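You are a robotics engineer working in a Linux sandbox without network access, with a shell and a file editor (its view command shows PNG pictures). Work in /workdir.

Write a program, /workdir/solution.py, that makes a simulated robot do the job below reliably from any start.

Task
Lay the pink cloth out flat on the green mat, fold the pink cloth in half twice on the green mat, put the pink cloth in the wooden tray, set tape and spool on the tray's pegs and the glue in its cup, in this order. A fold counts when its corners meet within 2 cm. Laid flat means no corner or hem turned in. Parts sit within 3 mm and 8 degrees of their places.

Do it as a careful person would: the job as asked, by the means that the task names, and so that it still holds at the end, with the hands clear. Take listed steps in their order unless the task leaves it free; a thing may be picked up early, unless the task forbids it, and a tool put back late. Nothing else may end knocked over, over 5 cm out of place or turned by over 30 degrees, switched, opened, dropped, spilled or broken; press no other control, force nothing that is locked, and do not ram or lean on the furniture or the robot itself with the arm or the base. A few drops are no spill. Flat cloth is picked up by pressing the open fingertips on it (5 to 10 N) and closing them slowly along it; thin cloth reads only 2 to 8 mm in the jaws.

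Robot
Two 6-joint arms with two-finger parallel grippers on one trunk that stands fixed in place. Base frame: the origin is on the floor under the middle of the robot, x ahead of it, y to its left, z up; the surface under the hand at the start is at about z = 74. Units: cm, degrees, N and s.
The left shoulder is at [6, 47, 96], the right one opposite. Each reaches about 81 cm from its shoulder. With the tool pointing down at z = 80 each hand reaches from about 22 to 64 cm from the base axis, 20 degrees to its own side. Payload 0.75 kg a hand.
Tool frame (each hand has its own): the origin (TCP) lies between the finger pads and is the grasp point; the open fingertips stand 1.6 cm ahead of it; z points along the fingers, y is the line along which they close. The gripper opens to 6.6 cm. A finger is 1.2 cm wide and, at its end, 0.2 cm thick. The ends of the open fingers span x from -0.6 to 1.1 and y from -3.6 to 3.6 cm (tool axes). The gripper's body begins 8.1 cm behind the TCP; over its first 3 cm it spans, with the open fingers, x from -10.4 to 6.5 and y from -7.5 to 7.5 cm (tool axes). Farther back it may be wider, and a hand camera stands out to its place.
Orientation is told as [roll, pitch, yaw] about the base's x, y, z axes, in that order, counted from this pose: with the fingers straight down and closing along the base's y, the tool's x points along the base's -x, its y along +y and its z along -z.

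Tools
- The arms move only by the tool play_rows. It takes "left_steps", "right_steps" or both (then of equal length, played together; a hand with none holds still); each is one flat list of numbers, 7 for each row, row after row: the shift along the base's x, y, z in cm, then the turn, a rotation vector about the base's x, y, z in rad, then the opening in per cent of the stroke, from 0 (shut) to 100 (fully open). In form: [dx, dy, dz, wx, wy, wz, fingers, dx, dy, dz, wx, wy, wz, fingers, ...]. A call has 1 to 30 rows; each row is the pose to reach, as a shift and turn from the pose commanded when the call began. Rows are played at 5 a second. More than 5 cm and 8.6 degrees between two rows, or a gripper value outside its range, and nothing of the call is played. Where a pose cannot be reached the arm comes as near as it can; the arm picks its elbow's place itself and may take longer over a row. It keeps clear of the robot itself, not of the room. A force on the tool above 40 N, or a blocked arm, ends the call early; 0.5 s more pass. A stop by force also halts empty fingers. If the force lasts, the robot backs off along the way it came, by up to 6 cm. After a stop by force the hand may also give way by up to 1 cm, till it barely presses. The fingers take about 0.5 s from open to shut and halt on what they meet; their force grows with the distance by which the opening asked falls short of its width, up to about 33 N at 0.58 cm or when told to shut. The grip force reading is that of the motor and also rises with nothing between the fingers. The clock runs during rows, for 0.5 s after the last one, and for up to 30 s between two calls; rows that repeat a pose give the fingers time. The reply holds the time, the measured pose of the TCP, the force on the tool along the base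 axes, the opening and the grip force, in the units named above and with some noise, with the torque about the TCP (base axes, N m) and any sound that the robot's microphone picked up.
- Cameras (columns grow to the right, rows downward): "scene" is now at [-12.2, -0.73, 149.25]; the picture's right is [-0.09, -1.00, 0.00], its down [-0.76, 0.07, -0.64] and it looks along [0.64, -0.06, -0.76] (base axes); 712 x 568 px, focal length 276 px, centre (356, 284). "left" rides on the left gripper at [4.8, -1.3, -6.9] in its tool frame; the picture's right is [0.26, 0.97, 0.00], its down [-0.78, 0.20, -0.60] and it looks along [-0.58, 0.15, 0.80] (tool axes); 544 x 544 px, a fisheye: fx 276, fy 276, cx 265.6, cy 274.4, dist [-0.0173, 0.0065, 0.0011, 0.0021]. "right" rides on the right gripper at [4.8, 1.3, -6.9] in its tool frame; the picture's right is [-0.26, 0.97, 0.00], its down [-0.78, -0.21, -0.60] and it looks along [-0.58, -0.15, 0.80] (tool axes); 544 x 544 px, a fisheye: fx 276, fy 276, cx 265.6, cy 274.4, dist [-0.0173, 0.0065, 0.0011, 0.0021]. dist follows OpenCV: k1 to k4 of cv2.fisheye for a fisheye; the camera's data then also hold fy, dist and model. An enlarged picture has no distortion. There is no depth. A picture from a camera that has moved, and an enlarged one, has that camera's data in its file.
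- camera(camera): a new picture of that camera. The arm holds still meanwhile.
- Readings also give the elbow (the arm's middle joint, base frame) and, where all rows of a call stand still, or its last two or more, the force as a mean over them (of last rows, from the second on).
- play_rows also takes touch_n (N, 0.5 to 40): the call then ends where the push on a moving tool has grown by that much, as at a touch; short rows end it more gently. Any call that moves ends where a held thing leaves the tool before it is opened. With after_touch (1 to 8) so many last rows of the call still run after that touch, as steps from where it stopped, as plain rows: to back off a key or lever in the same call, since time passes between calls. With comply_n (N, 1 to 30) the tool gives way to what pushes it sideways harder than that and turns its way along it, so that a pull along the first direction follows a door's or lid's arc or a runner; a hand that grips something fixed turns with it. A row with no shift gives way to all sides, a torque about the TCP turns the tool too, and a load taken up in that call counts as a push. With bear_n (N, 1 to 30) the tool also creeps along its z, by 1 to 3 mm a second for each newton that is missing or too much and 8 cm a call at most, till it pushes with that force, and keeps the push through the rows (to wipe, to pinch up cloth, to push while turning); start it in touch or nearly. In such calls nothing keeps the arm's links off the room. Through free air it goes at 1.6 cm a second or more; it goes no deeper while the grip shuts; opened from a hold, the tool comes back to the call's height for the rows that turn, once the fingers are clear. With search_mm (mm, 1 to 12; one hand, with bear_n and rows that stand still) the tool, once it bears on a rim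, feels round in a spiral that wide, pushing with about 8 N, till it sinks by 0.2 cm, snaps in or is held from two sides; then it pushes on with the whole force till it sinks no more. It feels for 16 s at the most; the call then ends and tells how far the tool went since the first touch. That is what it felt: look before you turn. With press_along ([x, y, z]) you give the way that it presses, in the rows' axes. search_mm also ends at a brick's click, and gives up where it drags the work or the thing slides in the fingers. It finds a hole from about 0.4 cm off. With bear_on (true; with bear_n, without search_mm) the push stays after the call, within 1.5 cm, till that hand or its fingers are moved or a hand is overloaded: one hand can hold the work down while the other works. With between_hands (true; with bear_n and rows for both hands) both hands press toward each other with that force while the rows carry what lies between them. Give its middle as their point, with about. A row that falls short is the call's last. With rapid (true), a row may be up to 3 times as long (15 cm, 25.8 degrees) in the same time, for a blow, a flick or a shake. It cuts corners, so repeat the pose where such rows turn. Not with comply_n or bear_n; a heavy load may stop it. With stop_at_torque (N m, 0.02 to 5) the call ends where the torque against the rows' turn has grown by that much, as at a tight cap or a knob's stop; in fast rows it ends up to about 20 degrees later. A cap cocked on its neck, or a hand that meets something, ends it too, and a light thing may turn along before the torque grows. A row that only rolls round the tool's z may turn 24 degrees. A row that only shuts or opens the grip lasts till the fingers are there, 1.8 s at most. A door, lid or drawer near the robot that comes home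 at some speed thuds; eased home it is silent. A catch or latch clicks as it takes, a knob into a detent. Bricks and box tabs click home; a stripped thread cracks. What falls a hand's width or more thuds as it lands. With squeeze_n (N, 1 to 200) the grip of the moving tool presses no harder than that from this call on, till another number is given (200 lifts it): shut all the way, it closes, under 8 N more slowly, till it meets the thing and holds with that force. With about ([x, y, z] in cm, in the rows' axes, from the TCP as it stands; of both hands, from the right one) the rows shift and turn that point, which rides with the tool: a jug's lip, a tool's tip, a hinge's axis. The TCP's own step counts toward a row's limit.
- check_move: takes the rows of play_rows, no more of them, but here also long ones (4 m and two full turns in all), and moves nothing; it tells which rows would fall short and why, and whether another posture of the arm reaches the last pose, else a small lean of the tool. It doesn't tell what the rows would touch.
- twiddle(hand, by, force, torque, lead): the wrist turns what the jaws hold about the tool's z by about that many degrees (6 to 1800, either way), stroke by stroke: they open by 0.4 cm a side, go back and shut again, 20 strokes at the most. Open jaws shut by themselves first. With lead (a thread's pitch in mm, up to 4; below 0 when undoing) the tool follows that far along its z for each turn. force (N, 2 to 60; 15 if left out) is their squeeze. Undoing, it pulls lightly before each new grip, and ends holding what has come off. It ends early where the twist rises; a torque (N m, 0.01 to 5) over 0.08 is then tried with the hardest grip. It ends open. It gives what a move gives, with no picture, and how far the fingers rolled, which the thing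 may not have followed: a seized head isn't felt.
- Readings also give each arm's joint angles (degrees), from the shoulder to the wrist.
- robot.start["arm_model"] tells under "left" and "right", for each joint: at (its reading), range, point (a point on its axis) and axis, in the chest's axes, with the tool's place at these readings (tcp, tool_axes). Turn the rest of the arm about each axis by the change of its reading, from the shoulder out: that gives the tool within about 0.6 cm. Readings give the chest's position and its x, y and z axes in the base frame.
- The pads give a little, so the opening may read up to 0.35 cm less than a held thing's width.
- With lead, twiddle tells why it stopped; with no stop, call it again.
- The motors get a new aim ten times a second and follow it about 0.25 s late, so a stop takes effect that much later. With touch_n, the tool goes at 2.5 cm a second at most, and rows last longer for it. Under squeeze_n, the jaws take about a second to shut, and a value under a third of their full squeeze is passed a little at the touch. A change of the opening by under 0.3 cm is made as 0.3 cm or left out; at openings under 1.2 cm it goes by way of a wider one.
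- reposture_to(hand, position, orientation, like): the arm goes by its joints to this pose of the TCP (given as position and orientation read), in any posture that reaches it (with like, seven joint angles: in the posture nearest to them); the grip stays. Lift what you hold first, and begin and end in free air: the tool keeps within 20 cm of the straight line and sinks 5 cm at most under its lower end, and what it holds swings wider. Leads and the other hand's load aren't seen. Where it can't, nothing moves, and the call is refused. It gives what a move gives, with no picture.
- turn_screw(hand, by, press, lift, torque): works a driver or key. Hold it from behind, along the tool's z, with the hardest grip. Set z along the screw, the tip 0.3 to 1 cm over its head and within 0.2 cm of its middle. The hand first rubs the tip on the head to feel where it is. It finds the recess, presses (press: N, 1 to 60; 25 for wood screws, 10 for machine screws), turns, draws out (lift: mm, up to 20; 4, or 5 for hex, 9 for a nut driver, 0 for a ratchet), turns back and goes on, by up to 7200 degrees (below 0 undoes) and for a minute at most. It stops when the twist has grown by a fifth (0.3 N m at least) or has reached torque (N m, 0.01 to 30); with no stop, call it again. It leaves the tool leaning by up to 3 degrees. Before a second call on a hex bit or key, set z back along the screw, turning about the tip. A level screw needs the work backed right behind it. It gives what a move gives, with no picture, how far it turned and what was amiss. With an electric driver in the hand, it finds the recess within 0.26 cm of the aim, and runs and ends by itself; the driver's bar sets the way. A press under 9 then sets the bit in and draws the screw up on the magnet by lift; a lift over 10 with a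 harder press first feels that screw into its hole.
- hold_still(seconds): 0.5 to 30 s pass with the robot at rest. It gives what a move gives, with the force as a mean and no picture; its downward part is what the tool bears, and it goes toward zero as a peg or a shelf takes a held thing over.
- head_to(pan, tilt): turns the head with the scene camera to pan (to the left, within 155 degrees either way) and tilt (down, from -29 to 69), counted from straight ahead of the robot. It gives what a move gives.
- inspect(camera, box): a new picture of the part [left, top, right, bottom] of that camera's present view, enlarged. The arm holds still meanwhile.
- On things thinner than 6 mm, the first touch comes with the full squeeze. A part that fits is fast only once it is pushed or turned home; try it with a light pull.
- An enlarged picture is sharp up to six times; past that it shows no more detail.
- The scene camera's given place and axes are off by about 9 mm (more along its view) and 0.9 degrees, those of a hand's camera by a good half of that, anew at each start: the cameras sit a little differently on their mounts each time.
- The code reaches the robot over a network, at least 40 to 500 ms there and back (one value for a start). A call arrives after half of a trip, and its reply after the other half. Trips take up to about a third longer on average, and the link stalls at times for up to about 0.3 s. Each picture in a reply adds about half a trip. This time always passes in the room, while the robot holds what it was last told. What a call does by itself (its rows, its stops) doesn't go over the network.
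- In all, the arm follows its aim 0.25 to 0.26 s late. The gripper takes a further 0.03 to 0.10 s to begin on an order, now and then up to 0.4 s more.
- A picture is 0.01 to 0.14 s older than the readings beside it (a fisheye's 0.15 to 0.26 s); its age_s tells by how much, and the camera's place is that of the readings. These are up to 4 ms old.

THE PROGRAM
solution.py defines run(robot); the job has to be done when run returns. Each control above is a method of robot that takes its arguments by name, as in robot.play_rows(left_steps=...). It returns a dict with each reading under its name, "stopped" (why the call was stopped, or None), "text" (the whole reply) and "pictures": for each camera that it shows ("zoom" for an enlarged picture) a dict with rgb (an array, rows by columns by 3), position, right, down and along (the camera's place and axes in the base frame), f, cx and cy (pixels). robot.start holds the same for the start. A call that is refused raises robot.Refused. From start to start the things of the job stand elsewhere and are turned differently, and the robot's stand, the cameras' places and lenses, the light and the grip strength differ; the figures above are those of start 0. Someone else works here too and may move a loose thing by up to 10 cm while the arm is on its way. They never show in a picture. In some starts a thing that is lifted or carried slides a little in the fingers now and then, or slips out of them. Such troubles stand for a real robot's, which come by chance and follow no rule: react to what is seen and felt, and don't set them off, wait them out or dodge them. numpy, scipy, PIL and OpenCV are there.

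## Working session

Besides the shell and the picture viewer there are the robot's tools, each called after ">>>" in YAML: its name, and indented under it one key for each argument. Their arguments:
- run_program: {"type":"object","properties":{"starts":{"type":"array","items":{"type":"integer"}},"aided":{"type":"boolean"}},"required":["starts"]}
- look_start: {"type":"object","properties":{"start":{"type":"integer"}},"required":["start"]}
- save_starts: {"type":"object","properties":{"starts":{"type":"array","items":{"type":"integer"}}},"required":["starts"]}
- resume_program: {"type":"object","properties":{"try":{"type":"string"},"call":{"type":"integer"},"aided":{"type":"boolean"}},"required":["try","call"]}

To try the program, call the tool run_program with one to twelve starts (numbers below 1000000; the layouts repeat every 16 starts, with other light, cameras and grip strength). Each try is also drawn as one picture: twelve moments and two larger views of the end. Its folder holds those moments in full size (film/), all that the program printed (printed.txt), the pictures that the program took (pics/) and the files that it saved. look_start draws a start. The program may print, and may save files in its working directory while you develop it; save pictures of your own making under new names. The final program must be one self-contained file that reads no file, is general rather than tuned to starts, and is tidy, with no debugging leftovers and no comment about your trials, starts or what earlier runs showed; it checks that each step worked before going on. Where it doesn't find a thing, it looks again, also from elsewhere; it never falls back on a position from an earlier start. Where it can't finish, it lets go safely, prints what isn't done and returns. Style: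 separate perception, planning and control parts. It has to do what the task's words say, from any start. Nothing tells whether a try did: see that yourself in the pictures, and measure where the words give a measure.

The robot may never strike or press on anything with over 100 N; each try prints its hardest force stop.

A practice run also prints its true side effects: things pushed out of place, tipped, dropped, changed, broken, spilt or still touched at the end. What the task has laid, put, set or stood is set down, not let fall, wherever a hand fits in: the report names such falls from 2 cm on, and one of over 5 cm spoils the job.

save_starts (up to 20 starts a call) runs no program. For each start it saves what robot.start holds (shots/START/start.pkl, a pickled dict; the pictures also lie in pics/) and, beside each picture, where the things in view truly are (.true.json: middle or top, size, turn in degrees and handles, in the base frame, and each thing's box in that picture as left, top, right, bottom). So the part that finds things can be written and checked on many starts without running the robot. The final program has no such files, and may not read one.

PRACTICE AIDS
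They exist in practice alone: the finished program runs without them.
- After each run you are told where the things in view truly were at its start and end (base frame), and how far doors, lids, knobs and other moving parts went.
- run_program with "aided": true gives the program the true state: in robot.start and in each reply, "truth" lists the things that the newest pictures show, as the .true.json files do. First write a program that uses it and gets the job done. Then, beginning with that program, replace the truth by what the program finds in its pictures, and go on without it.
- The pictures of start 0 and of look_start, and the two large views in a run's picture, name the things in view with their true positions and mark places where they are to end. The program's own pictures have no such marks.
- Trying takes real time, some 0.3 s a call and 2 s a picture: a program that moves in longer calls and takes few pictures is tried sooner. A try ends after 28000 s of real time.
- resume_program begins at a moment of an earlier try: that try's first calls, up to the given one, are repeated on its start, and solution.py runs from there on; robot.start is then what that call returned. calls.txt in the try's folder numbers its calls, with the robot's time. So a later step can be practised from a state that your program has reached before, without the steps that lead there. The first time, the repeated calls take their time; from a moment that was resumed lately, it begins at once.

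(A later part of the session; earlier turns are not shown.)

```bash
cd /workdir; cat src/50_plan.py src/70_spread.py
```

```text
# ======================================================================== planning: cloth

PINCH_WIDTH = 6.2
ARCH_WIDTH = 3.4                 # the fingers close to this to raise an arch
BLADE_WIDTH = 4.2                # their opening while one of them slips under it
ARCH_BERTH = 5.5                 # from a corner to the arch
ARCH_INSET = 2.4                 # from the edge to the fingertips that raise it
PINCH_BERTH = 8.0                # a pinch that is nearer to a corner may leave it curled
BITE = 2.4                       # from the edge to the fingertips that hold it
TAIL = 2.0                       # from the corner, along the edge, to fingertips that hold it by its faces
LOOSE_TAIL = 3.0                 # the same at the corner of a flap, which may be curled
ASKEW_TAIL = 7.0                 # the same where a diagonal is to be missed, so that the other corners hang apart
LEAN = 45.0
SKIM = 0.1                       # how high over the floor a sliding finger is told to be


class Nook(NamedTuple):
    """A corner of the cloth and one of its two edges: the way along that edge, and the way inward from it."""
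    xy: np.ndarray
    along: np.ndarray
    inward: np.ndarray

    def point(self, along, depth):
        return self.xy + along * self.along + depth * self.inward


def nook_at(outline, corner, way, distance):
    """The edge that leaves a corner counter-clockwise (1) or clockwise (-1), as it runs at about this distance."""
    edge = np.roll(outline.points, -np.linalg.norm(outline.points - corner.xy, axis=1).argmin(), 0)[::way]
    lengths = np.linalg.norm(edge - corner.xy, axis=1)
    near, far = (edge[np.argmax(lengths > distance + k * PINCH_WIDTH / 2)] for k in (-1, 1))
    along = unit(far - near)
    return Nook(near + along * ((corner.xy - near) @ along), along, toward(bearing(along) + way * 90.0))


def near_nook(sheet, side):
    """The near corner of a rectangle on this hand's side, with its side edge."""
    near, far, edge = (1, 0, 0) if side == "left" else (2, 3, 2)
    return Nook(sheet.corners[near], unit(sheet.corners[far] - sheet.corners[near]), sheet.inwards[edge])


def standing_on(xy, heading, tilt):
    """The place at which the fingertips' lowest edge touches the mat at this point."""
    edge = turn("ZY", [heading, -tilt]) @ TOOL_DOWN @ [0.55 * np.clip(tilt / 6.0, -1.0, 1.0), 0.0, 0.0]
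    return Place(at(xy, MAT_Z) - edge, heading, tilt)


def plan_touch(arm, xy, heading):
    """The most upright place with both fingertips on the mat about this point, or None if it is out of reach."""
    tilt = arm.level_tilt(at(xy, MAT_Z + 3.0), heading)
    if tilt is None or abs(arm.spin(xy, heading)) > Arm.MOST_SPIN:
        return None
    return standing_on(xy, heading, tilt)


class Blade(NamedTuple):
    """A hand that is rolled over to one side, so that its lower finger can slide under the cloth."""
    arm: Arm
    heading: float
    roll: float

    def place(self, xy, height, width):
        """The hand's place with its lower fingertip this high over a point of the mat."""
        place = Place(at(xy, MAT_Z + height), self.heading, 0.0, self.roll)
        R = self.arm.rotation(place)
        return place.moved(R[:, 1] * np.sign(R[2, 1]) * width / 2 + 0.6 * abs(R[2, 0]) * UP)


def blade_toward(arm, way, roll):
    """The blade whose fingers point along this bearing."""
    return Blade(arm, way - math.copysign(90.0, roll), roll)


class Stroke(NamedTuple):
    """The way on which a blade's lower finger crosses the cloth's edge at this point, along a floor at this level."""
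    blade: Blade
    edge: np.ndarray
    inward: np.ndarray
    floor: float

    def slant(self):
        """Pushing straight out from its shoulder the arm would dig the finger in, so the way goes more across."""
        off = wrap(bearing(self.inward) - self.blade.arm.azimuth(self.edge))
        return math.copysign(np.clip(85.0 - abs(off), 0.0, 38.0), off)

    def point(self, depth):
        return self.edge + depth * toward(bearing(self.inward) + self.slant()) / math.cos(math.radians(self.slant()))

    def place(self, depth, height, width):
        return self.blade.place(self.point(depth), self.floor - MAT_Z + height, width)


class Grip(NamedTuple):
    """How a hand takes the cloth: it presses its open fingertips on it at stand, and closes them.

    With no blade that is a pinch. With one it only raises an arch in the edge; the blade then slips
    under the arch and along to the corner, and holds that by its faces, which leaves no crease.
    """
    side: str
    stand: Place
    cost: float = 0.0
    nook: Nook = None
    blade: Blade = None
    tail: float = TAIL

    def costing(self, more):
        return self._replace(cost=self.cost + more)


def cheapest(grips):
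    return min(filter(None, grips), key=lambda grip: grip.cost, default=None)


def plan_pinch(room, outline, nook, distance, inset=BITE, swings=(0, 180, 20, -20, 160, -160)):
    """The pinch that closes along a nook's edge, this far from its corner, or None."""
    def fingertips(shift):
        return [nook.point(distance + k * PINCH_WIDTH / 2, shift) for k in (-1, 1)]

    def depth(shift):
        return min(inset, *map(outline.depth, fingertips(shift)))

    arm, shift = room.arm, max(np.arange(1.0, 6.0, 0.1), key=lambda s: depth(s) - 0.1 * s)
    cost = 6.0 * outline.roughness([nook.xy, *fingertips(shift)], 1.0) + 3.0 * max(1.5 - depth(shift), 0.0)
    stands = [plan_touch(arm, nook.point(distance, shift), bearing(nook.inward) + swing) for swing in swings]
    return cheapest(Grip(arm.side, stand, cost + (abs(stand.tilt) + abs(arm.spin(stand.p, stand.heading)) / 4.0
                                                  + 8.0 * rank) / 40.0, nook)
                    for rank, stand in enumerate(stands) if stand and room.hand_clearance(stand, PINCH_WIDTH) > 0.3)


def plan_bite(room, outline, nook, berth=None, tail=TAIL, layers=1, either_way=False):
    """The grip on a nook's edge by its faces, or None. The hand leans to its own side, unless either way will do."""
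    berth = berth or ARCH_BERTH
    arch = plan_pinch(room, outline, nook, berth, ARCH_INSET + 1.1 * (layers - 1), (0, 180, 15, -15, 165, -165))
    if arch is None or outline.depth(nook.point(berth, -3.0)) > -1.5:
        return None
    tail = next((t for t in np.arange(tail, berth, 0.3) if outline.depth(nook.point(t, BITE)) > 1.3), berth)
    own = -SIGN[arch.side]
    rolls = [own * LEAN, own * (LEAN - 9.0)] + [-own * LEAN, -own * (LEAN - 9.0), own * (LEAN - 15.0)] * either_way
    for swing, roll in itertools.product((0.0, 15.0, -15.0, 30.0, -30.0), rolls):
        blade = blade_toward(room.arm, bearing(nook.inward) + swing, roll)
        mouth, corner = blade.place(nook.point(berth, -2.0), 0.1, BLADE_WIDTH), blade.place(nook.point(tail, BITE), 0.6, 1.0)
        rising = [corner.moved(9.0 * u * UP)._replace(roll=(1.0 - u) * roll) for u in (0.3, 0.6, 1.0)]
        if (room.arm.can_take(corner, *rising) and room.arm.can_take(mouth)
                and min(room.hand_clearance(place, BLADE_WIDTH) for place in (mouth, corner)) > 0.3):
            return arch._replace(blade=blade, tail=tail).costing(abs(swing) / 30.0 + (LEAN - abs(roll)) / 20.0)
    return None


def corner_grips(room, outline, corner, tail, cost):
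    """The best grip by the faces and the best pinch on each edge of a loose corner; a pinch may catch other layers."""
    def bite(way, berth):
        grip = plan_bite(room, outline, nook_at(outline, corner, way, berth), berth, tail, either_way=True)
        return grip and grip.costing(0.2 * (berth - ARCH_BERTH))

    def pinch(way, berth):
        grip = plan_pinch(room, outline, nook_at(outline, corner, way, berth), berth)
        return grip and grip.costing(4.0 + 0.5 * (PINCH_BERTH - berth))

    grips = [cheapest(bite(way, berth) for berth in {max(ARCH_BERTH, tail), ASKEW_TAIL}) for way in (1, -1)]
    grips += [cheapest(pinch(way, berth) for berth in (PINCH_BERTH, PINCH_BERTH - 2.0)) for way in (1, -1)]
    return [grip.costing(cost + max(corner.angle - 95.0, 0.0) / 20.0) for grip in grips if grip]


def heap_grips(room, outline, preferred):
    """Grips on a heap; smooth flaps that stand out cost least, as do those in the preferred direction."""
    def cost(corner):
        offset = corner.xy - outline.middle
        return max(corner.angle - 70.0, 0.0) / 40.0 - 0.1 * norm(offset) - 0.2 * offset @ preferred

    corners = sorted(outline.corners(150.0), key=cost)[:5] or [outline.farthest(lambda p: -p[:, 0])]
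    return [grip for corner in corners for grip in corner_grips(room, outline, corner, LOOSE_TAIL, cost(corner))]


def far_tip(outline, held):
    return outline.farthest(lambda p: np.linalg.norm(p - held, axis=1))


def tip_grips(room, outline, held, tail):
    """Grips on the corners of a trail that lie farthest from where it was held."""
    tip = far_tip(outline, held)
    corners = [tip] + [corner for corner in outline.corners() if norm(corner.xy - tip.xy) > 3.0]
    shortfalls = [norm(tip.xy - held) - norm(corner.xy - held) for corner in corners]
    return [grip for corner, short in zip(corners, shortfalls) if short < 4.0
            for grip in corner_grips(room, outline, corner, tail, 0.6 * short)]


def trailing_grips(room, outline, held, other):
    """Grips on the corners of a cloth laid down from two points; best is a neighbour of the corner still held."""
    along = unit(other - held)
    deepest = np.abs(cross2(along, outline.points - held)).max()
    grips = []
    for corner in outline.corners(155.0):
        offset = corner.xy - held
        depth, beyond = abs(cross2(along, offset)), max(norm(offset) - CLOTH, 0.0)
        if norm(offset) > 17.0 and depth > 0.6 * deepest:
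            cost = 0.2 * (offset @ along) + 0.6 * (deepest - depth) + 1.2 * beyond
            grips += corner_grips(room, outline, corner, ASKEW_TAIL if beyond > 2.0 else LOOSE_TAIL, cost)
    return grips


def open_ends(outline):
    """The hems that are likely to be whole ends, each with the bearing that it faces.

    The far end is where the hands let go last; unless the cloth is nearly open, its edge is a crease.
    """
    ends = [(wrap(bearing(hem.second.xy - hem.first.xy) - 90.0), hem) for hem in find_hems(outline) if hem.doubt < 11.0]
    return [(facing, hem) for facing, hem in ends if abs(facing) > 60.0 or outline.area > 0.85 * CLOTH ** 2]


def end_grips(rooms, outline):
    """The best pair of grips on the side hems at one end of the cloth, or None; the near end is preferred."""
    options = []
    for facing, hem in open_ends(outline):
        corners = [(hem.first, -1), (hem.second, 1)][::1 if abs(facing) > 60.0 else -1]
        awkward = np.interp(abs(facing), (20.0, 90.0, 160.0), (2.5, 5.0, 0.0))
        bites, pinches = [], []
        for side, (corner, way) in zip(SIDES, corners):
            berth = max(ARCH_BERTH, 1.4 * corner.cut + 3.3)
            bites.append(plan_bite(rooms[side], outline, nook_at(outline, corner, way, berth), berth))
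            berth = max(PINCH_BERTH, berth)
            pinches.append(plan_pinch(rooms[side], outline, nook_at(outline, corner, way, berth), berth))
        options += [(hem.doubt + awkward + extra + sum(grip.cost for grip in grips), grips)
                    for extra, grips in ((0.0, bites), (6.0, pinches))
                    if all(grips) and norm(grips[0].stand.p - grips[1].stand.p) > 20.5]
    return min(options, key=lambda option: option[0])[1] if options else None


def room_on_mat(mat, handy, half_size):
    """The middle, nearest to a handy point, for a thing that is to lie well within the mat."""
    room = MAT_HALF - 2.5 - np.asarray(half_size)
    return mat.to_base(np.clip(mat.to_local(handy), -room, room))


def sideways_place(side, p, heading, phase):
    """A hand that leans to its own side, and is turned about its fingers by phase, its top going forward."""
    R = turn("ZYX", [heading, 0.0, -SIGN[side] * LEAN]) @ TOOL_DOWN @ turn("z", -SIGN[side] * phase)
    heading, pitch, roll = Rotation.from_matrix(R @ TOOL_DOWN).as_euler("ZYX", degrees=True)
    return Place(p, heading, -pitch, roll)


# ======================================================================== the job: cloth

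class ClothHands:
    """Finds the cloth, takes hold of it and lets go of it."""
    SCOOP_WIDTH = 3.5

    def __init__(self, rig):
        self.rig = rig

    def holding(self):
        return [side for side in SIDES if self.rig.holds(side)]

    def look(self):
        """The cloth's outline; where it is missing or cut off, the free hands leave and the view widens."""
        rig, centre = self.rig, np.array([47.0, 12.0])
        outline = find_cloth(rig.table_view(centre, (27.0, 48.0)), centre, 60.0)
        if outline is None or np.abs(outline.points - centre)[:, 1].max() > 47.0:
            rig.park(*[side for side in SIDES if side not in self.holding()])
            outline = find_cloth(rig.table_view(centre * [1, 0], (40.0, 75.0)), centre * [1, 0], 75.0)
        if outline is None:
            raise Trouble("the cloth is not in view")
        return outline

    def hover(self, outline, places, opening):
        """Takes hands to just over these places, and makes sure that a loose cloth still lies as it did."""
        rig, loose = self.rig, not self.holding()
        rig.follow({side: rig.way_up(side, MAT_Z + 9.0) + [place.moved(9.0 * UP), place.moved(3.0 * UP)]
                    for side, place in places.items()}, opening=opening)
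        if loose:
            now = find_cloth(rig.table_view(outline.middle, 32.0), outline.middle, 36.0)
            if now is not None and not outline.holds(now, 1.3):
                raise Trouble("the cloth has been moved")

    def take(self, outline, grips, force=6.0):
        """Takes the cloth with these grips, which are of one kind; tells whether all their hands hold it."""
        rig, sides = self.rig, [grip.side for grip in grips]
        self.hover(outline, {grip.side: grip.stand for grip in grips}, PINCH_WIDTH)
        rig.follow({grip.side: [grip.stand.moved(0.5 * UP)] for grip in grips}, speed=1.2, settle=1)
        if grips[0].blade is None:
            rig.gather(sides, force)
            return self.lift(sides, 3.0)
        rig.gather(sides, force, ARCH_WIDTH)
        self.slip_under(grips)
        return all(rig.holds(side) for side in sides)

    def slip_under(self, grips):
        """Hands that have just raised arches lean over, slide a finger under them, go on to the corners, and shut."""
        rig, depth, strokes = self.rig, BITE + 0.3, {}
        for grip in grips:
            edge = grip.nook.point((rig.tips(grip.side)[:2] - grip.nook.xy) @ grip.nook.along, 0.3)
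            strokes[grip.side] = Stroke(grip.blade, edge, grip.nook.inward, rig.level_at(edge))

        def corners(height, width):
            return {grip.side: grip.blade.place(grip.nook.point(grip.tail, depth), strokes[grip.side].floor - MAT_Z + height, width)
                    for grip in grips}

        rig.follow({side: [rig.place(side).moved(4.0 * UP), stroke.place(-3.0, 5.0, 0.0)._replace(roll=stroke.blade.roll / 5)]
                    for side, stroke in strokes.items()}, speed=1.5)
        self.slide_in(strokes, BLADE_WIDTH)
        rig.follow({side: [strokes[side].place(depth - 0.3, 0.6, BLADE_WIDTH), place]
                    for side, place in corners(0.7, BLADE_WIDTH).items()}, speed=0.8, settle=1)
        rig.follow({side: [place, corners(0.8, 1.0)[side]] for side, place in corners(0.8, 2.0).items()}, opening=2.0, speed=0.8)
        rig.shut(*strokes)

    def slide_in(self, strokes, width):
        """The lower fingers come down before the edge and cross it along the floor; if one catches, a little higher."""
        def paths(*steps):
            return {side: [stroke.place(depth, height, width) for depth, height in steps] for side, stroke in strokes.items()}

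        self.rig.follow(paths((-3.5, 2.5), (-2.0, 0.6)), opening=width, speed=2.0, settle=2)
        if self.rig.follow(paths((-1.4, SKIM), (0.7, SKIM)), speed=0.5, touch_n=22.0, may_stop=True):
            self.rig.follow(paths((0.7, SKIM + 0.35)), speed=0.5)

    def scoop(self, outline, point, inward, roll, depth):
        """The right hand, leaning back, slides its lower finger under a crease to this depth at this point, and shuts."""
        rig = self.rig
        stroke = Stroke(blade_toward(rig.arms["right"], bearing(inward), roll), point, inward, rig.level_at(point))
        stroke = stroke._replace(edge=2 * point + depth * inward - stroke.point(depth))
        self.hover(outline, {"right": stroke.place(-3.5, 0.0, self.SCOOP_WIDTH)}, self.SCOOP_WIDTH)
        self.slide_in({"right": stroke}, self.SCOOP_WIDTH)
        rig.go("right", stroke.place(depth, 0.4, self.SCOOP_WIDTH), speed=0.6, settle=1)
        rig.shut("right")

    def lift(self, sides, height):
        """Lifts hands that have just shut on the cloth; tells whether they all hold it."""
        rig = self.rig
        rig.follow({side: [rig.place(side).moved(height * UP)] for side in sides}, speed=1.5, may_stop=True)
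        return all(rig.holds(side) for side in sides)

    def release(self, *sides, park=True, gap=1.2):
        """Opens the fingers; those of a hand that is rolled over open only by a gap, and are drawn out backward."""
        rig = self.rig
        rolled = [side for side in sides if abs(rig.aim[side].roll) > 20.0]
        for group, opening in (([side for side in sides if side not in rolled], PINCH_WIDTH),
                               ([side for side in rolled if rig.opening[side] < gap], gap)):
            if group:
                rig.fingers(group, opening)
        if rolled:
            backs = {side: -unit(rig.pose(side)[1][:2, 2]) for side in rolled}
            rig.follow({side: [rig.place(side).moved(at(d * back, z)) for d, z in ((2.0, 1.0), (4.0, 2.0), (6.0, 6.0))]
                        for side, back in backs.items()}, speed=1.2, may_stop=True)
        if park:
            rig.park(*sides)

    def put_down(self):
        """Lowers whatever the hands still hold, and lets go of it."""
        rig, held = self.rig, self.holding()
        if any(rig.tips(side)[2] > MAT_Z + 4.0 for side in held):
            rig.follow({side: [rig.place(side).at_height(MAT_Z + 3.0)._replace(tilt=0.0)] for side in held}, may_stop=True)
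        self.release(*SIDES)


class Pair:
    """Two upright hands on the cloth, which move like the ends of one bar so that the cloth is never twisted.

    The bar's heading is the way that it faces with the left hand on its left. The drape is the way
    in which the cloth leaves the hands: 0 is ahead, 90 downward and 180 backward.
    """
    drape = 90.0

    def __init__(self, rig):
        self.rig = rig
        left, right = (rig.tips(side)[:2] for side in SIDES)
        self.middle, self.heading, self.span = (left + right) / 2, bearing(left - right) - 90.0, norm(left - right)
        self.offsets = {side: rig.aim[side].heading - self.heading for side in SIDES}

    def hand_place(self, side, p, heading, drape):
        return self.rig.arms[side].allowed(Place(p, heading + self.offsets[side]))

    def places(self, middle, height, drape=90.0, heading=None):
        heading = self.heading if heading is None else heading
        return {side: self.hand_place(side, at(middle + SIGN[side] * toward(heading + 90.0) * self.span / 2, MAT_Z + height),
                                      heading, drape) for side in SIDES}

    def follow(self, *steps, **options):
        self.rig.follow({side: [step[side] for step in steps] for side in SIDES}, **options)
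        if not all(self.rig.holds(side) for side in SIDES):
            raise Trouble("the cloth has slipped out")

    def hang(self, middle, height):
        """Lifts the cloth clear of the table and turns the bar square to the mat."""
        turning = wrap(self.rig.mat.yaw - self.heading)
        steps = [self.places(self.middle + u * (middle - self.middle), np.interp(u, (0, 1), (12.0, height)),
                             np.interp(u, (-0.3, 0.7), (self.drape, 90.0)), self.heading + u * turning)
                 for u in (0.1, 0.35, 0.7, 1.0)]
        self.heading += turning
        self.follow({side: self.rig.place(side).moved(4.0 * UP) for side in SIDES}, *steps, speed=3.0, settle=1)

    def stretch(self, most):
        """Draws the hands apart until the cloth between them is taut, or this long."""
        rig = self.rig
        for side in 3 * SIDES:
            before = self.span
            if before > most - 2.0:
                self.span = max(before, min(before + 1.0, most))
                return
            rig.fingers([side], *[0.0] * 10, bear_n=2.0, press_along=[0, SIGN[side], 0])
            self.span = norm(rig.tips("left") - rig.tips("right"))
            if self.span - before < 1.2:
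                self.span -= 0.5
                return


class LeaningPair(Pair):
    """Two hands that hold the corners of one end by their faces; they lean outward and turn over with the cloth."""

    def __init__(self, rig, body):
        """Body is the way along the side hems from the corners that are held."""
        super().__init__(rig)
        self.drape = 0.0 if toward(self.heading) @ body > 0 else 180.0

    def hand_place(self, side, p, heading, drape):
        return sideways_place(side, p, heading, max(drape - self.drape, -60.0))

    def set_down(self, goal, approach):
        """Lays the held end down going forward; the approach gives how far short of the goal it is, its height and drape."""
        steps = approach + ((2.5, 5.5, 148.0), (0.5, 3.0, 160.0))
        self.follow(*[self.places(goal - short * toward(self.heading), height, drape) for short, height, drape in steps],
                    speed=1.7, settle=1)
        self.follow(self.places(goal, 1.8, 160.0), speed=1.0, settle=1)


class Spreader(ClothHands):
    """Opens the cloth out by hanging it up and laying it down as a trail, from better grips each time."""
    # The way down on which the free hem is only just dragged, so that it cannot tuck itself under.
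    DESCENT = ((34.5, 32.5, 90.0), (31.0, 31.0, 90.0), (27.0, 29.0, 90.0), (21.0, 25.0, 93.0), (15.0, 20.0, 98.0),
               (9.5, 13.5, 110.0), (5.5, 8.8, 130.0))
    ONE_LAYER = 0.215            # the most that a single layer reads between the fingers

    def __init__(self, rig, folded):
        super().__init__(rig)
        self.goal = room_on_mat(rig.mat, (47.0, -2.0), CLOTH / 2)
        self.preferred = unit([1.0, 1.0]) * folded       # where a folded cloth has its open corners
        self.lays = 0            # lays from two hands since the cloth was last taken as a heap
        self.near_misses = 0     # lays that left the cloth nearly flat
        self.heaps = 0           # times that it was taken as a heap
        self.clean = []          # the hands that hold a corner and nothing else, the latest last

    def run(self):
        """Works on the cloth until it lies flat on the mat."""
        for _ in range(40):
            try:
                sheet = Sheet(self.look(), self.rig.mat)
                if self.is_flat(sheet) and self.is_placed(sheet):
                    return
                self.work_on(sheet)
            except Trouble as trouble:
                print("spreading:", trouble)
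                self.put_down()
        raise Trouble("the cloth does not lie flat")

    def is_flat(self, sheet):
        """Handling leaves creases, so that small flaws count for less after several lays."""
        return sheet.flaw_as_open() < min(0.8 + 0.15 * self.near_misses, 1.6)

    def is_placed(self, sheet):
        rig = self.rig
        return (sheet.extent < MAT_HALF - 0.3 and norm(sheet.corners.mean(0) - self.goal) < 5.0
                and all(plan_bite(rig.room(side), sheet.outline, near_nook(sheet, side)) for side in SIDES))

    def work_on(self, sheet):
        is_open = sheet.cover > (0.45 if self.lays else 0.6) and self.lays < (10 if sheet.cover > 0.85 else 5)
        grips = is_open and end_grips({side: self.rig.room(side) for side in SIDES}, sheet.outline)
        if grips:
            self.near_misses += sheet.flaw_as_open() < 2.5
            self.lays += 1
            self.lay_from_end(sheet.outline, grips)
        else:
            self.lays, self.clean = 0, []
            self.find_diagonal(sheet.outline)
            self.find_end()
            self.lays = 1

    def take_one_of(self, sides, outline, find, first=0):
        """One of these hands takes one of the grips that find offers, the cheapest first; returns that hand."""
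        for tries in range(first, first + 3):
            grips = sorted((grip for side in sides for grip in find(self.rig.room(side), outline)), key=lambda grip: grip.cost)
            if not grips:
                break
            grip = grips[tries % len(grips)]
            self.clean = [side for side in self.clean if side != grip.side and self.rig.holds(side)]
            if self.take(outline, [grip]):
                thin = self.rig.width(grip.side) < self.rig.empty[grip.side] + self.ONE_LAYER
                self.clean += [grip.side] * bool(grip.blade and grip.tail < ASKEW_TAIL and thin)
                return grip.side
            self.release(grip.side)
            outline = self.look()
        raise Trouble("the hand found no hold")

    def trail(self, side):
        """Hangs the cloth from one hand and lays it down behind that hand; returns its outline."""
        rig, sign = self.rig, SIGN[side]
        top, low = np.array([27.0, -sign * 13.0, 123.0]), np.array([67.0, sign * 13.0, MAT_Z + 2.0])
        top, low = (Place(p, -sign * 35.0) for p in (top, low))
        upright = rig.arms[side].upright(rig.place(side)).moved(8.0 * UP)
        rig.go(side, upright, upright.at_height(max(upright.p[2], 100.0)), top, settle=3)
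        rig.go(side, low.moved(at(4.0 * unit((top.p - low.p)[:2]), 1.5)), low, speed=3.0)
        outline = self.look()
        if not rig.holds(side) or outline.depth(low.p) < -12.0:
            raise Trouble("the cloth has slipped out")
        return outline

    def find_diagonal(self, outline):
        """Passes the trail's tip from hand to hand until they hold it far apart, one of them by a corner alone."""
        side = self.take_one_of(SIDES, outline, lambda room, o: heap_grips(room, o, self.preferred), self.heaps // 2)
        self.heaps, self.preferred = self.heaps + 1, np.zeros(2)
        for trails, least in enumerate((30.0, 30.0, 27.0, 25.0, 25.0)):
            outline, held = self.trail(side), self.rig.tips(side)[:2]
            length = norm(far_tip(outline, held).xy - held)
            if length < least:
                self.release(side)
                outline = self.look()
            tail = ASKEW_TAIL if self.clean and length > CLOTH + 4.0 else LOOSE_TAIL
            side = self.take_one_of([hand for hand in SIDES if hand not in self.holding()], outline,
                                    lambda room, o: tip_grips(room, o, held, tail))
            if len(self.holding()) == 2:
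                if self.clean or trails >= 2:
                    self.clean = self.clean or [side]
                    return
                self.release(OTHER[side])
        raise Trouble("the cloth stays bunched")

    def lay_roughly(self, y, most):
        """Hangs the cloth from both hands, at most this far apart, and lays it down behind them."""
        pair = Pair(self.rig)
        pair.hang(np.array([32.0, y]), CLOTH + 1.0)
        pair.stretch(most)
        pair.follow(pair.places(np.array([25.0, y]), CLOTH), settle=4)
        pair.follow(*[pair.places(np.array([x, y]), z) for x, z in ((33.0, 30.0), (44.0, 22.0), (57.0, 8.0), (64.0, 2.0))],
                    speed=2.5)
        if pair.span < 19.0:
            raise Trouble("the hands hold the cloth too close together")

    def find_end(self):
        """Lays the cloth from both hands; one keeps its corner and the other takes a trailing one, until a whole end trails."""
        rig, keeper = self.rig, self.clean[-1]
        for lays in range(4):
            picker = OTHER[keeper]
            self.lay_roughly(0.0, CLOTH + 3.0)
            outline, held, other = self.look(), rig.tips(keeper)[:2], rig.tips(picker)[:2]
            if lays == 3 or (outline.area > 0.5 * CLOTH ** 2 and any(abs(facing) > 140.0 for facing, _ in open_ends(outline))):
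                break
            self.release(picker, park=False)
            self.take_one_of([picker], outline, lambda room, o: trailing_grips(room, o, held, other))
            keeper = self.clean[-1] if self.clean else picker
        self.release(*SIDES)

    def lay_from_end(self, outline, grips):
        """Hangs the cloth from both corners of one end, and lays it down so that it is drawn smooth at the last."""
        if not self.take(outline, grips):
            raise Trouble("a corner is not in the hand")
        if grips[0].blade is None:
            self.lay_roughly(0.0, CLOTH - 2 * BITE)
        else:
            pair, ahead = LeaningPair(self.rig, grips[0].nook.along), toward(self.rig.mat.yaw)
            end = self.goal + (CLOTH / 2 - TAIL) * ahead
            pair.hang(end - 31.0 * ahead, CLOTH + 1.5)
            pair.stretch(CLOTH - 2 * BITE)
            pair.follow(pair.places(end - 37.5 * ahead, CLOTH + 1.0), speed=2.0, settle=4)
            pair.set_down(end, self.DESCENT)
        self.release(*SIDES)
```

```bash
cd /workdir; cat src/75_fold.py src/95_job.py
```

```text
class Folder(ClothHands):
    """Folds the open cloth into a strip, and the strip into a packet."""
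    CREASE_BITE = 1.5            # from a scooped crease to the fingertips

    def __init__(self, rig, patience):
        super().__init__(rig)
        self.patience = patience

    def checked(self, folds):
        """How the cloth lies, if it is folded truly this often."""
        sheet = Sheet(self.look(), self.rig.mat)
        if (sheet.flaw_as_folded(folds) if folds else sheet.flaw_as_open() / 1.7) > self.patience:
            raise Spoilt(f"the cloth does not lie true after {folds} folds")
        return sheet

    def attempt(self, step, folds):
        """Does a step on the cloth, which is folded this often; again after a mishap that left it so."""
        for _ in range(4):
            sheet = self.checked(folds)
            try:
                return step(sheet)
            except Trouble as trouble:
                print("folding:", trouble)
                self.put_down()
        raise Spoilt("the cloth could not be picked up")

    def run(self):
        self.attempt(self.fold_once, 0)
        self.attempt(self.fold_again, 1)
        if self.checked(2).extent > MAT_HALF:
            raise Spoilt("the folded cloth is not on the mat")

    def take_near_corners(self, sheet, sides, layers):
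        grips = [plan_bite(self.rig.room(side), sheet.outline, near_nook(sheet, side), layers=layers) for side in sides]
        if sheet.extent > MAT_HALF or not all(grips):
            raise Spoilt("the cloth is out of place")
        if not self.take(sheet.outline, grips, 4.0 + 2.0 * layers):
            raise Trouble("a corner is not in the hand")

    def fold_once(self, sheet):
        self.take_near_corners(sheet, SIDES, 1)
        self.turn_over(sheet, BITE)
        self.release(*SIDES)

    def fold_again(self, strip):
        """Turns the strip lengthwise, takes its near end by the faces, and turns that over onto the far end."""
        goal = room_on_mat(self.rig.mat, (46.5, -3.0), (CLOTH / 2, CLOTH / 4))
        if norm(strip.corners.mean(0) - goal) > 2.0 or strip.sides[0] < strip.sides[1]:
            self.turn_strip(strip, goal)
            strip = self.checked(1)
        self.take_near_corners(strip, ["left"], 2)
        self.take_crease_end(strip)
        self.turn_over(strip, self.CREASE_BITE)
        self.release("right", park=False, gap=2.2)
        self.release("left", park=False, gap=1.4)
        self.rig.park(*SIDES)

    def turn_strip(self, strip, goal):
        """Shut fingertips press lightly on the strip and slide it to the goal, its crease to the right."""
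        rig, middle, k = self.rig, strip.corners.mean(0), int(strip.sides[0] > strip.sides[1])
        way = bearing(strip.middles[k] - strip.middles[k + 2]) % 360.0

        def places(u, heights):
            now = way + u * (180.0 + rig.mat.yaw - way)
            return {side: Place(at(middle + u * (goal - middle) + SIGN[side] * (11.0 + 0.3 * u) * toward(now), z),
                                now - (260.0 if side == "left" else 90.0)) for side, z in zip(SIDES, heights)}

        self.hover(strip.outline, places(0.0, [MAT_Z] * 2), 0.0)
        rig.follow({side: [place] for side, place in places(0.0, [MAT_Z + 0.9] * 2).items()}, speed=1.2, settle=1)
        pressing = dict(bear_n=2.0, press_along=DOWNWARD)
        rig.fingers(SIDES, *[0.0] * 8, **pressing)
        steps = [places(u, [rig.tips(side)[2] for side in SIDES]) for u in np.linspace(0.0, 1.0, 7)[1:]]
        rig.follow({side: [step[side] for step in steps] for side in SIDES}, speed=1.3, **pressing)
        rig.park(*SIDES)

    def take_crease_end(self, strip):
        outline, nook = self.look(), near_nook(strip, "right")
        point = Sheet(outline, self.rig.mat).corners[2] + (TAIL + 0.2) * nook.along
        self.scoop(outline, point - outline.depth(point) * nook.inward, nook.inward, 35.0, 2.5)
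        if not self.rig.holds("right"):
            raise Trouble("the crease is not in the hand")

    def turn_over(self, sheet, right_bite):
        """Lifts the near end, which draws the cloth straight, sees where the far end then lies, and lays it on that."""
        rig, ahead = self.rig, toward(self.rig.mat.yaw)
        pair = LeaningPair(rig, ahead)
        pair.span = min(sheet.sides[1], CLOTH) - BITE - right_bite + 0.6

        def far_end(sheet):
            """The bar's middle and heading with the held corners on the far ones."""
            left = unit(sheet.corners[0] - sheet.corners[3])
            heading = bearing(left) - 90.0
            return sheet.middles[3] - TAIL * toward(heading) + (right_bite - BITE) / 2 * left, heading

        goal, heading = far_end(sheet)
        raised = goal - (CLOTH - 3.0) * toward(heading)
        pair.follow(pair.places(pair.middle, 4.0, 10.0), pair.places((pair.middle + raised) / 2, 9.5, 40.0, heading),
                    pair.places(raised, 15.0, 70.0, heading), speed=1.7, settle=2)
        goal, pair.heading = far_end(Sheet(self.look(), rig.mat))
        pair.set_down(goal, ((13.0, 13.0, 100.0), (7.0, 9.5, 125.0)))


class Stower(ClothHands):
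    """Scoops up the folded cloth by its crease and draws it into the tray, with the right hand."""
    SIDE = "right"
    ROLL = 30.0

    def run(self, patience):
        rig = self.rig
        for _ in range(4):
            rig.survey()
            packet, tray = Sheet(self.look(), rig.mat), rig.tray
            if np.abs(tray.to_local(packet.outline.points)).max(1).min() < TRAY_HALF + 4.0:
                self.fetch(packet.outline, tray)
                break
            if packet.flaw_as_folded(2) > patience + 0.3:
                break
            try:
                self.take_packet(packet)
                self.draw_into(tray)
            except Trouble as trouble:
                print("stowing:", trouble)
            self.put_down()
            if self.is_stowed(patience):
                return
        raise Spoilt("the cloth does not lie folded in the tray")

    def is_stowed(self, patience):
        self.rig.survey()
        tray = self.rig.tray
        outline = find_cloth(self.rig.table_view(tray.origin, 22.0), tray.origin, 22.0, TRAY_Z + 0.4)
        packet = outline and Sheet(outline, tray)
        return bool(packet) and packet.extent < TRAY_HALF - 0.5 and packet.flaw_as_folded(2) < patience + 0.3

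    def take_packet(self, packet):
        self.scoop(packet.outline, packet.edge_middle(2), packet.inwards[2], self.ROLL, 2.9)
        if not self.lift([self.SIDE], 2.0):
            raise Trouble("the packet is not in the hand")

    def draw_into(self, tray):
        """The cloth trails on the table and over the rim, so that its layers stay together."""
        rig, side = self.rig, self.SIDE

        def place(x, y, z):
            return Place(at(tray.to_base([x, y]), z), tray.yaw, 0.0, self.ROLL)

        high = MAT_Z + 7.0
        rig.go(side, rig.place(side).at_height(high), place(1.0, 25.0, high), speed=2.0)
        tray = fit_tray(rig.table_view(tray.to_base([-16.0, 0.0]), 20.0), tray) or find_tray(rig.table_view(tray.origin, 30.0), tray.origin) or tray
        rig.go(side, place(1.0, 13.0, high), speed=2.0)
        low = place(1.0, -7.25, TRAY_Z + 1.3)
        rig.go(side, place(1.0, -0.25, TRAY_Z + 4.8), low, speed=1.5, settle=1)
        rig.fingers([side], 2.0)
        rig.go(side, place(1.0, -9.25, TRAY_Z + 2.8), place(1.0, -10.75, TRAY_Z + 6.3), place(1.0, -10.75, TRAY_Z + 13.0),
               speed=1.0)

    def fetch(self, outline, tray):
        """Takes a cloth that lies badly in or by the tray back to the mat."""
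        rig, side = self.rig, self.SIDE
        spots = np.mgrid[-7.0:7.1:1.0, -7.0:30.1:1.0].reshape(2, -1).T
        spots = tray.to_base(spots[np.abs(spots[:, 1] - TRAY_HALF) > 5.0])
        spot = max(spots, key=outline.depth)
        place = plan_touch(rig.arms[side], spot, tray.yaw)
        if place and outline.depth(spot) > 0.0 and self.take(outline, [Grip(side, place.moved(0.6 * UP))]):
            over_mat = Place(at(rig.mat.origin, MAT_Z + 30.0), tray.yaw)
            rig.go(side, rig.place(side).at_height(over_mat.p[2]), over_mat, over_mat.moved([0.0, -6.0, -26.0]), may_stop=True)
        self.put_down()


# ======================================================================== the whole job

def fold_and_stow(rig, todo):
    """Takes the cloth through its steps; where one fails, the cloth is spread out afresh."""
    steps = list(todo)
    for tries, patience in enumerate((1.0, 1.0, 1.1, 1.2, 1.4, 2.0)):
        todo[:] = steps
        Spreader(rig, folded=tries > 0).run()
        todo.pop(0)
        try:
            Folder(rig, patience).run()
            todo.pop(0)
            Stower(rig).run(patience)
            todo.pop(0)
            return
        except (Spoilt, Trouble) as trouble:
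            print("starting over with the cloth:", trouble)
            ClothHands(rig).put_down()
    raise Trouble("the cloth keeps failing")


def run(robot):
    rig = Rig(robot)
    todo = ["lay the cloth out flat", "fold it twice", "put it in the tray", "set tape, spool and glue"]
    try:
        rig.calibrate()
        fold_and_stow(rig, todo)
        Setter(rig).run()
    except (Trouble, robot.Refused) as trouble:
        print(f"gave up ({trouble}); not done: {', '.join(todo)}")
        rig.let_go_safely()
```

```bash
cd /workdir; cat src/20_cloth_vision.py src/55_part_plan.py src/90_parts.py
```

```text
# ======================================================================== perception: cloth

CLOTH_Z = MAT_Z + 0.3


class Corner(NamedTuple):
    xy: np.ndarray
    inward: np.ndarray
    angle: float
    cut: float = 0.0             # how far beyond the outline it lies, where its tip is turned under


def cloth_mask(rgb):
    return cv2.morphologyEx(colour_mask(rgb, (156, 3), 45, 70), cv2.MORPH_OPEN, disc(3))


def wrinkle_map(top):
    """From 0 where the cloth's shade is even to 1 at wrinkles and at the edges of layers; NaN off the cloth."""
    inside = cv2.erode(cloth_mask(top.rgb), disc(7)).astype(np.float32)
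    shade = np.log(top.rgb[..., 1:].mean(2, dtype=np.float32) + 10.0)
    shade = cv2.GaussianBlur(shade * inside, (0, 0), 2.0) / np.maximum(cv2.GaussianBlur(inside, (0, 0), 2.0), 1e-3)
    return np.where(inside > 0, np.clip((np.hypot(*np.gradient(shade, top.cell)) - 0.05) / 0.12, 0.0, 1.0), np.nan)


class Outline:
    """The cloth's silhouette on the table, as evenly spaced points, counter-clockwise."""
    PITCH = 0.2

    def __init__(self, points, top):
        self.top, self.wrinkles = top, None
        if cv2.contourArea(points.astype(np.float32), oriented=True) < 0:
            points = points[::-1]
        loop = np.vstack([points, points[:1]])
        run = np.r_[0.0, np.cumsum(np.linalg.norm(np.diff(loop, axis=0), axis=1))]
        steps = np.arange(0.0, run[-1], self.PITCH)
        self.points = np.c_[np.interp(steps, run, loop[:, 0]), np.interp(steps, run, loop[:, 1])]
        self.area = cv2.contourArea(self.points.astype(np.float32))
        self.middle = cv2.minAreaRect(self.points.astype(np.float32))[0] * np.ones(2)

    def depth(self, xy):
        """How far inside the outline a point lies; below zero outside."""
        return cv2.pointPolygonTest(self.points.astype(np.float32), (float(xy[0]), float(xy[1])), True)

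    def roughness(self, points, margin):
        """The share of wrinkled cloth between these points and within a margin round them."""
        if self.wrinkles is None:
            self.wrinkles = wrinkle_map(self.top)
        ring = np.array([margin * toward(angle) for angle in range(0, 360, 45)])
        hull = cv2.convexHull(self.top.to_pixels(np.vstack([point + ring for point in points])).astype(np.int32))
        values = self.wrinkles[cv2.fillConvexPoly(np.zeros(self.wrinkles.shape, np.uint8), hull, 1) > 0]
        return float(np.nanmean(values)) if np.isfinite(values).any() else 1.0

    def legs(self, length):
        k = int(length / self.PITCH)
        return np.roll(self.points, -k, 0) - self.points, np.roll(self.points, k, 0) - self.points

    def angles(self, length):
        ahead, behind = self.legs(length)
        return np.degrees(np.arctan2(cross2(ahead, behind), (ahead * behind).sum(1))) % 360.0

    def corner_at(self, index):
        ahead = self.legs(3.5)[0][index]
        angle = self.angles(3.5)[index]
        return Corner(self.points[index], toward(bearing(ahead) + angle / 2), angle)

    def corners(self, widest=135.0):
        angles = (self.angles(1.2) + self.angles(2.6)) / 2
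        least = np.min([np.roll(angles, k) for k in range(-10, 11)], 0)
        return [self.corner_at(i) for i in np.nonzero((angles == least) & (angles < widest))[0]]

    def blunt_corners(self):
        """Corners whose tip is missing; each is put where its two long edges would meet."""
        polygon = cv2.approxPolyDP(cv2.convexHull(self.points.astype(np.float32)), 0.8, True)[:, 0].astype(float)
        edges = [(a, b) for a, b in zip(polygon, np.roll(polygon, -1, 0)) if norm(b - a) > 11.0]
        corners = []
        for (before, end), (start, after) in zip(edges, edges[1:] + edges[:1]):
            ahead, behind = unit(after - start), unit(before - end)
            xy = crossing((start, ahead), (end, behind), end)
            if 1.0 < -self.depth(xy) < 5.5 and cross2(ahead, behind) > 0.85:
                corners.append(Corner(xy, unit(ahead + behind), math.degrees(math.acos(ahead @ behind)), -self.depth(xy)))
        return corners

    def farthest(self, score):
        """The corner at the point with the highest score."""
        return self.corner_at(int(np.argmax(score(self.points))))

    def holds(self, other, margin):
        """Whether nearly all of another outline lies within this one, but for a margin."""
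        return np.mean([self.depth(point) < -margin for point in other.points[::5]]) < 0.15


def find_cloth(view, centre, half, z=CLOTH_Z):
    top = TopView(view, centre, half, z)
    contour = largest_contour(cloth_mask(top.rgb))
    if contour is None or cv2.contourArea(contour) * top.cell ** 2 < 40.0:
        return None
    return Outline(top.to_base(cv2.approxPolyDP(contour, 1.0, True)[:, 0]), top)


class Hem(NamedTuple):
    """Two corners that look like the ends of one hem; the cloth lies to the left of the way between them."""
    first: Corner
    second: Corner
    doubt: float


def find_hems(outline):
    hems = []
    for first, second in itertools.permutations(outline.corners() + outline.blunt_corners(), 2):
        chord = second.xy - first.xy
        outside = cross2(outline.points - first.xy, unit(chord)).max()
        slants = (wrap(bearing(first.inward) - bearing(chord) - 45.0),
                  wrap(bearing(second.inward) - bearing(chord) - 135.0))
        inside = -outline.depth(first.xy + chord / 2)
        if CLOTH - 11.0 < norm(chord) < CLOTH + 2.5 and max(outside, inside) < 4.5 and max(np.abs(slants)) < 45.0:
            doubt = (abs(norm(chord) - CLOTH) + outside + max(inside, 0.0) + sum(np.abs(slants)) / 15.0
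                     + sum(abs(corner.angle - 90.0) / 15.0 + 0.8 * corner.cut for corner in (first, second)))
            hems.append(Hem(first, second, doubt))
    return sorted(hems, key=lambda hem: hem.doubt)


def hem_line(hem):
    """A point on a hem near its start, and the hem's direction; the corners themselves may be curled."""
    n = len(hem)
    if n < 40:
        return None
    return np.median(hem[12:min(45, n // 2)], 0), unit(hem[-n // 4:-n // 10].mean(0) - hem[n // 10:n // 4].mean(0))


def crossing(first, second, default):
    if first is None or second is None or abs(cross2(first[1], second[1])) < 0.5:
        return default
    return first[0] + first[1] * cross2(second[0] - first[0], second[1]) / cross2(first[1], second[1])


class Sheet:
    """An outline taken as a rectangle: its corners are far left, near left, near right and far right."""
    DIAGONALS = np.array([[1, 1], [-1, 1], [-1, -1], [1, -1]])

    def __init__(self, outline, frame):
        self.outline = outline
        local = frame.to_local(outline.points)
        ends = np.array([np.argmax(local @ way) for way in self.DIAGONALS])
        hems = np.split(np.roll(outline.points, -ends[0], 0), (ends[1:] - ends[0]) % len(local))
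        self.corners = np.array([crossing(hem_line(hems[k - 1][::-1]), hem_line(hems[k]), outline.points[ends[k]])
                                 for k in range(4)])
        chords = np.roll(self.corners, -1, 0) - self.corners
        self.middles = self.corners + chords / 2                  # left, near, right, far
        self.inwards = np.array([toward(bearing(chord) + 90.0) for chord in chords])
        self.sides = np.linalg.norm(chords, axis=1)
        self.diagonals = np.linalg.norm(self.corners[:2] - self.corners[2:], axis=1)
        self.chamfers = np.array([-outline.depth(corner) for corner in self.corners])
        self.dents = np.array([((hem[15:-15] - middle) @ inward).max(initial=0.0)
                               for hem, middle, inward in zip(hems, self.middles, self.inwards)])
        self.extent = np.abs(local).max()
        self.cover = outline.area / CLOTH ** 2

    def edge_middle(self, k):
        """The point of the outline half way between two corners."""
        offsets = self.outline.points - self.middles[k]
        score = np.abs(cross2(self.inwards[k], offsets)) + 0.1 * np.abs(offsets @ self.inwards[k])
        return self.middles[k] + self.inwards[k] * (offsets[score.argmin()] @ self.inwards[k])

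    def flaw_as_open(self):
        """The worst departure from an open, flat cloth; up to 1 is good."""
        return max((1.0 - self.cover) / 0.05, (CLOTH - self.sides.min()) / 1.3, self.dents.max() / 1.3,
                   (CLOTH * math.sqrt(2) - self.diagonals.min()) / 1.8, self.chamfers.max() / 1.4)

    def flaw_as_folded(self, folds):
        """The worst departure from a cloth folded this often; a layer that misses its mate makes a side longer."""
        long = (self.sides > self.sides.mean()) & (folds == 1)
        excess = self.sides - np.where(long, CLOTH + 0.1, CLOTH / 2 - 0.4)
        return max(excess.max() / 1.0, -excess.min() / 1.8, abs(self.diagonals[0] - self.diagonals[1]) / 2.5,
                   self.dents.max() / 1.5, self.chamfers.max() / 1.8, abs(self.cover * 2 ** folds - 1.0) / 0.09)


# ======================================================================== planning: parts

class Room:
    """What stands about the mat, for telling how clear of it one arm's hand and its load stay."""
    DECK = (19.3, 83.6)          # the robot's own deck ends at this x, and is this high

    def __init__(self, arm, tray, standing, other_hand):
        self.arm, self.tray = arm, tray
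        self.posts = [(foot, part.radius, foot[2] + part.height) for part, foot in standing.items()]
        self.posts += [(tray.to_base(part.seat), radius, TRAY_Z + part.lip) for part, radius in zip(PARTS, (1.2, 0.5, 2.3))]
        self.posts += [(arm.shoulder, 9.0, arm.shoulder[2]), (other_hand, 8.0, math.inf)]

    def clearance(self, points):
        z = points[:, 2]
        gaps = [np.maximum(np.linalg.norm(points[:, :2] - xy[:2], axis=1) - radius, z - top) for xy, radius, top in self.posts]
        gaps.append(np.maximum(np.abs(self.tray.to_local(points)).max(1) - TRAY_HALF, z - TRAY_RIM_Z))
        gaps.append(np.maximum(points[:, 0] - self.DECK[0], z - self.DECK[1]))
        return float(np.min(gaps))

    def hand_clearance(self, place, opening):
        fingers = [(x * (0.65 + 0.28 * h), side * (opening / 2 + thick * min(0.25 + 0.38 * h, 2.6)), -h)
                   for h in (0.0, 1.2, 2.5, 4.0, 6.0, 8.0) for x in (-1, 0, 1) for side in (-1, 1) for thick in (0, 1)]
        body = [(x, y * half, -9.7) for x, half in ((-10.7, 3.0), (-7.0, 4.0), (-3.0, 7.5), (0.0, 7.5), (3.0, 7.5))
                for y in (-1.0, -0.5, 0.0, 0.5, 1.0)]
        camera = [(x, y, -7.5) for x in (4.0, 6.2) for y in (-3.0, 0.0, 3.0)]
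        return self.clearance(place.p + np.array(fingers + body + camera) @ self.arm.rotation(place).T)

    def grasp(self, part, foot):
        """The grasp from above that stays clearest, is little tilted and needs little turning afterwards."""
        def merit(place):
            clearance = min(self.hand_clearance(place.moved(rise * UP), grasp_opening(part)) for rise in (0.0, 2.0, 4.0))
            return min(clearance, 1.3) - abs(place.tilt) / 60.0 - abs(place.heading - self.tray.yaw) / 200.0

        places = [Place(foot + part.grip * UP, heading, tilt) for heading in range(-105, 106, 15) for tilt in (0, -10, -20)]
        return max(places, key=merit)

    def route(self, part, start, end):
        """Places that take a held part round whatever stands between, staying low for as long as they can."""
        def clearance(path):
            ring = np.array([at(part.radius * toward(a), z - part.grip) for a in range(0, 360, 30) for z in (0.0, part.height)])
            places = [Place(*(np.add(m, u * np.subtract(n, m)) for m, n in zip(a, b)))
                      for a, b in zip([start] + path, path) for u in np.linspace(0.1, 1.0, 10)]
            return min(min(self.clearance(place.p + ring), self.hand_clearance(place, 2 * part.radius)) for place in places)

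        way, options = unit((end.p - start.p)[:2]), []
        for level, aside, back in itertools.product((0.0, 1.5, 7.0), (0.0, 4.0, -4.0, 8.0, -8.0), (5.5, 11.0)):
            via = end._replace(p=at(end.p[:2] - back * way + aside * way[::-1] * [-1, 1], end.p[2] + level))
            for rise in (start.p[2] + 1.3, via.p[2]):
                path = [start.at_height(rise), via._replace(heading=(start.heading + end.heading) / 2), end.moved(level * UP), end]
                options.append((clearance(path[:3]), path))
                if options[-1][0] > 0.8:
                    return path
        return max(options, key=lambda option: option[0])[1]


def grasp_opening(part):
    return min(2 * part.radius + 1.7, STROKE)


# ======================================================================== the job: parts

class Hold(NamedTuple):
    """A held part's foot and axis in the tool's axes, the foot counted from the fingertips."""
    foot: np.ndarray
    axis: np.ndarray


class Setter:
    """Sets the parts on their pegs and in the cup, with the right hand."""
    SIDE = "right"

    def __init__(self, rig):
        self.rig, self.arm = rig, rig.arms[self.SIDE]

    def is_seated(self, part, foot):
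        return foot is not None and norm(self.rig.tray.to_local(foot) - part.seat) < 0.35

    def run(self):
        rig = self.rig
        for _ in range(9):
            try:
                rig.park(self.SIDE)
                rig.survey()
                part = next((part for part in PARTS if not self.is_seated(part, self.find(part))), None)
                if part is None:
                    return
                foot = rig.standing.pop(part)
                self.set(part, foot, rig.room(self.SIDE))
            except Trouble as trouble:
                print("setting:", trouble)
        raise Trouble("not all parts are in their places")

    def find(self, part):
        """A part's foot; one that the scene camera does not show is looked for with the hand's camera."""
        rig = self.rig
        for spot in rig.tray.to_base([[-17.0, 2.0], [-17.0, -17.0], [-17.0, 17.0], [0.0, -15.0]]):
            if part in rig.standing:
                break
            rig.go(self.SIDE, Place(at(spot, TABLE_Z + 18.0), rig.tray.yaw), opening=STROKE, settle=2)
            rig.spot(rig.hand_view(self.SIDE), part, spot, 16.0)
        if part not in rig.standing:
            raise Trouble(f"the {part.name} is not in view")
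        return rig.standing[part]

    def grips(self, part):
        return abs(self.rig.width(self.SIDE) - 2 * part.radius + 0.2) < 0.5

    def set(self, part, foot, room):
        """Takes a part to its seat; if it does not go home there, it is put back where it stood."""
        rig, side = self.rig, self.SIDE
        try:
            hold = self.pick(part, foot, room)
            home = rig.place(side)
            route = room.route(part, home, self.over_seat(part, hold, part.lip + 1.3))
            try:
                rig.go(side, *route[:2], speed=2.0)
                rig.go(side, *route[2:], speed=2.0, settle=2)
                if not any(self.insert(part, hold) for _ in range(3)):
                    raise Trouble(f"the {part.name} does not go home")
            except Trouble:
                if self.grips(part):
                    rig.go(side, rig.place(side).at_height(route[2].p[2]), route[1], route[0], speed=1.5, settle=1)
                    rig.go(side, home, speed=0.6, touch_n=10.0, may_stop=True)
                raise
        finally:
            rig.fingers([side], max(grasp_opening(part), rig.opening[side]))
            rig.go(side, rig.place(side).moved((part.height - part.grip + 2.0) * UP), speed=1.5, may_stop=True)

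    def pick(self, part, expected, room):
        rig, side = self.rig, self.SIDE
        grasp = room.grasp(part, expected)
        above = grasp.at_height(expected[2] + max(part.height, 3.0) + 1.5)
        if part.height > 5.0:
            above = above.moved(at(-3.0 * toward(above.heading), 0.0))
        rig.go(side, above.at_height(TABLE_Z + 15.0), above, opening=STROKE, settle=2)
        foot = refit_part(rig.hand_view(side), part, expected)
        if foot is None:
            raise Trouble(f"the {part.name} is not where it was")
        grasp = grasp._replace(p=foot + part.grip * UP)
        rig.opening[side] = grasp_opening(part)
        rig.home_in({side: grasp.at_height(foot[2] + part.height + 0.5)}, 0.2)
        rig.go(side, grasp, speed=1.0, settle=1)
        rig.fingers([side], 0.0, 0.0, squeeze_n=part.squeeze)
        if not self.grips(part):
            raise Trouble(f"the {part.name} is not in the hand")
        R = rig.pose(side)[1]
        return Hold((foot - rig.tips(side)) @ R * [1, 0, 1], UP @ R * [1, 0, 1])

    def over_seat(self, part, hold, height):
        """The place at which the held part stands upright, this high over its seat."""
        tilt = math.degrees(math.atan2(-hold.axis[0], -hold.axis[2]))
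        place = Place(at(self.rig.tray.to_base(part.seat), TRAY_Z + height), self.rig.tray.yaw, tilt)
        return place.moved(-self.arm.rotation(place) @ hold.foot)

    def sight(self, part, hold):
        """Sees the tray and the held part in one picture; returns how the part is held."""
        rig = self.rig
        view, tips, R = rig.hand_view(self.SIDE), rig.tips(self.SIDE), rig.pose(self.SIDE)[1]
        self.rig.tray = fit_tray(view, self.rig.tray) or self.rig.tray
        foot, axis, share = fit_part(view, part, tips + R @ hold.foot, turn("z", rig.aim[self.SIDE].heading),
                                     (0.2, 0.05, 0.06, 0.003, 0.02))
        if share < 0.35:
            raise Trouble(f"the {part.name} has shifted in the hand")
        return Hold((foot - tips) @ R, axis @ R)

    def height_over_seat(self, hold):
        return (self.rig.tips(self.SIDE) + self.rig.pose(self.SIDE)[1] @ hold.foot)[2] - TRAY_Z

    def insert(self, part, hold):
        """One try at lowering the part onto its seat; after a miss it is over the seat again."""
        rig, side = self.rig, self.SIDE
        hold = self.sight(part, hold)
        rig.home_in({side: self.over_seat(part, hold, part.lip + 0.3)}, 0.08)
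        rig.sink(side, 1.2, touch_n=5.0)
        if self.height_over_seat(hold) > part.lip - 0.55:
            rig.fingers([side], 0.0, 0.0, 0.0, bear_n=6.0, search_mm=3, press_along=DOWNWARD)
        hold = self.sight(part, hold)
        if self.height_over_seat(hold) > part.lip - 0.55:
            rig.go(side, self.over_seat(part, hold, part.lip + 1.0), speed=1.0, settle=2)
            return False
        rig.go(side, self.over_seat(part, hold, 0.0), speed=0.6, settle=1, may_stop=True)
        return True
```

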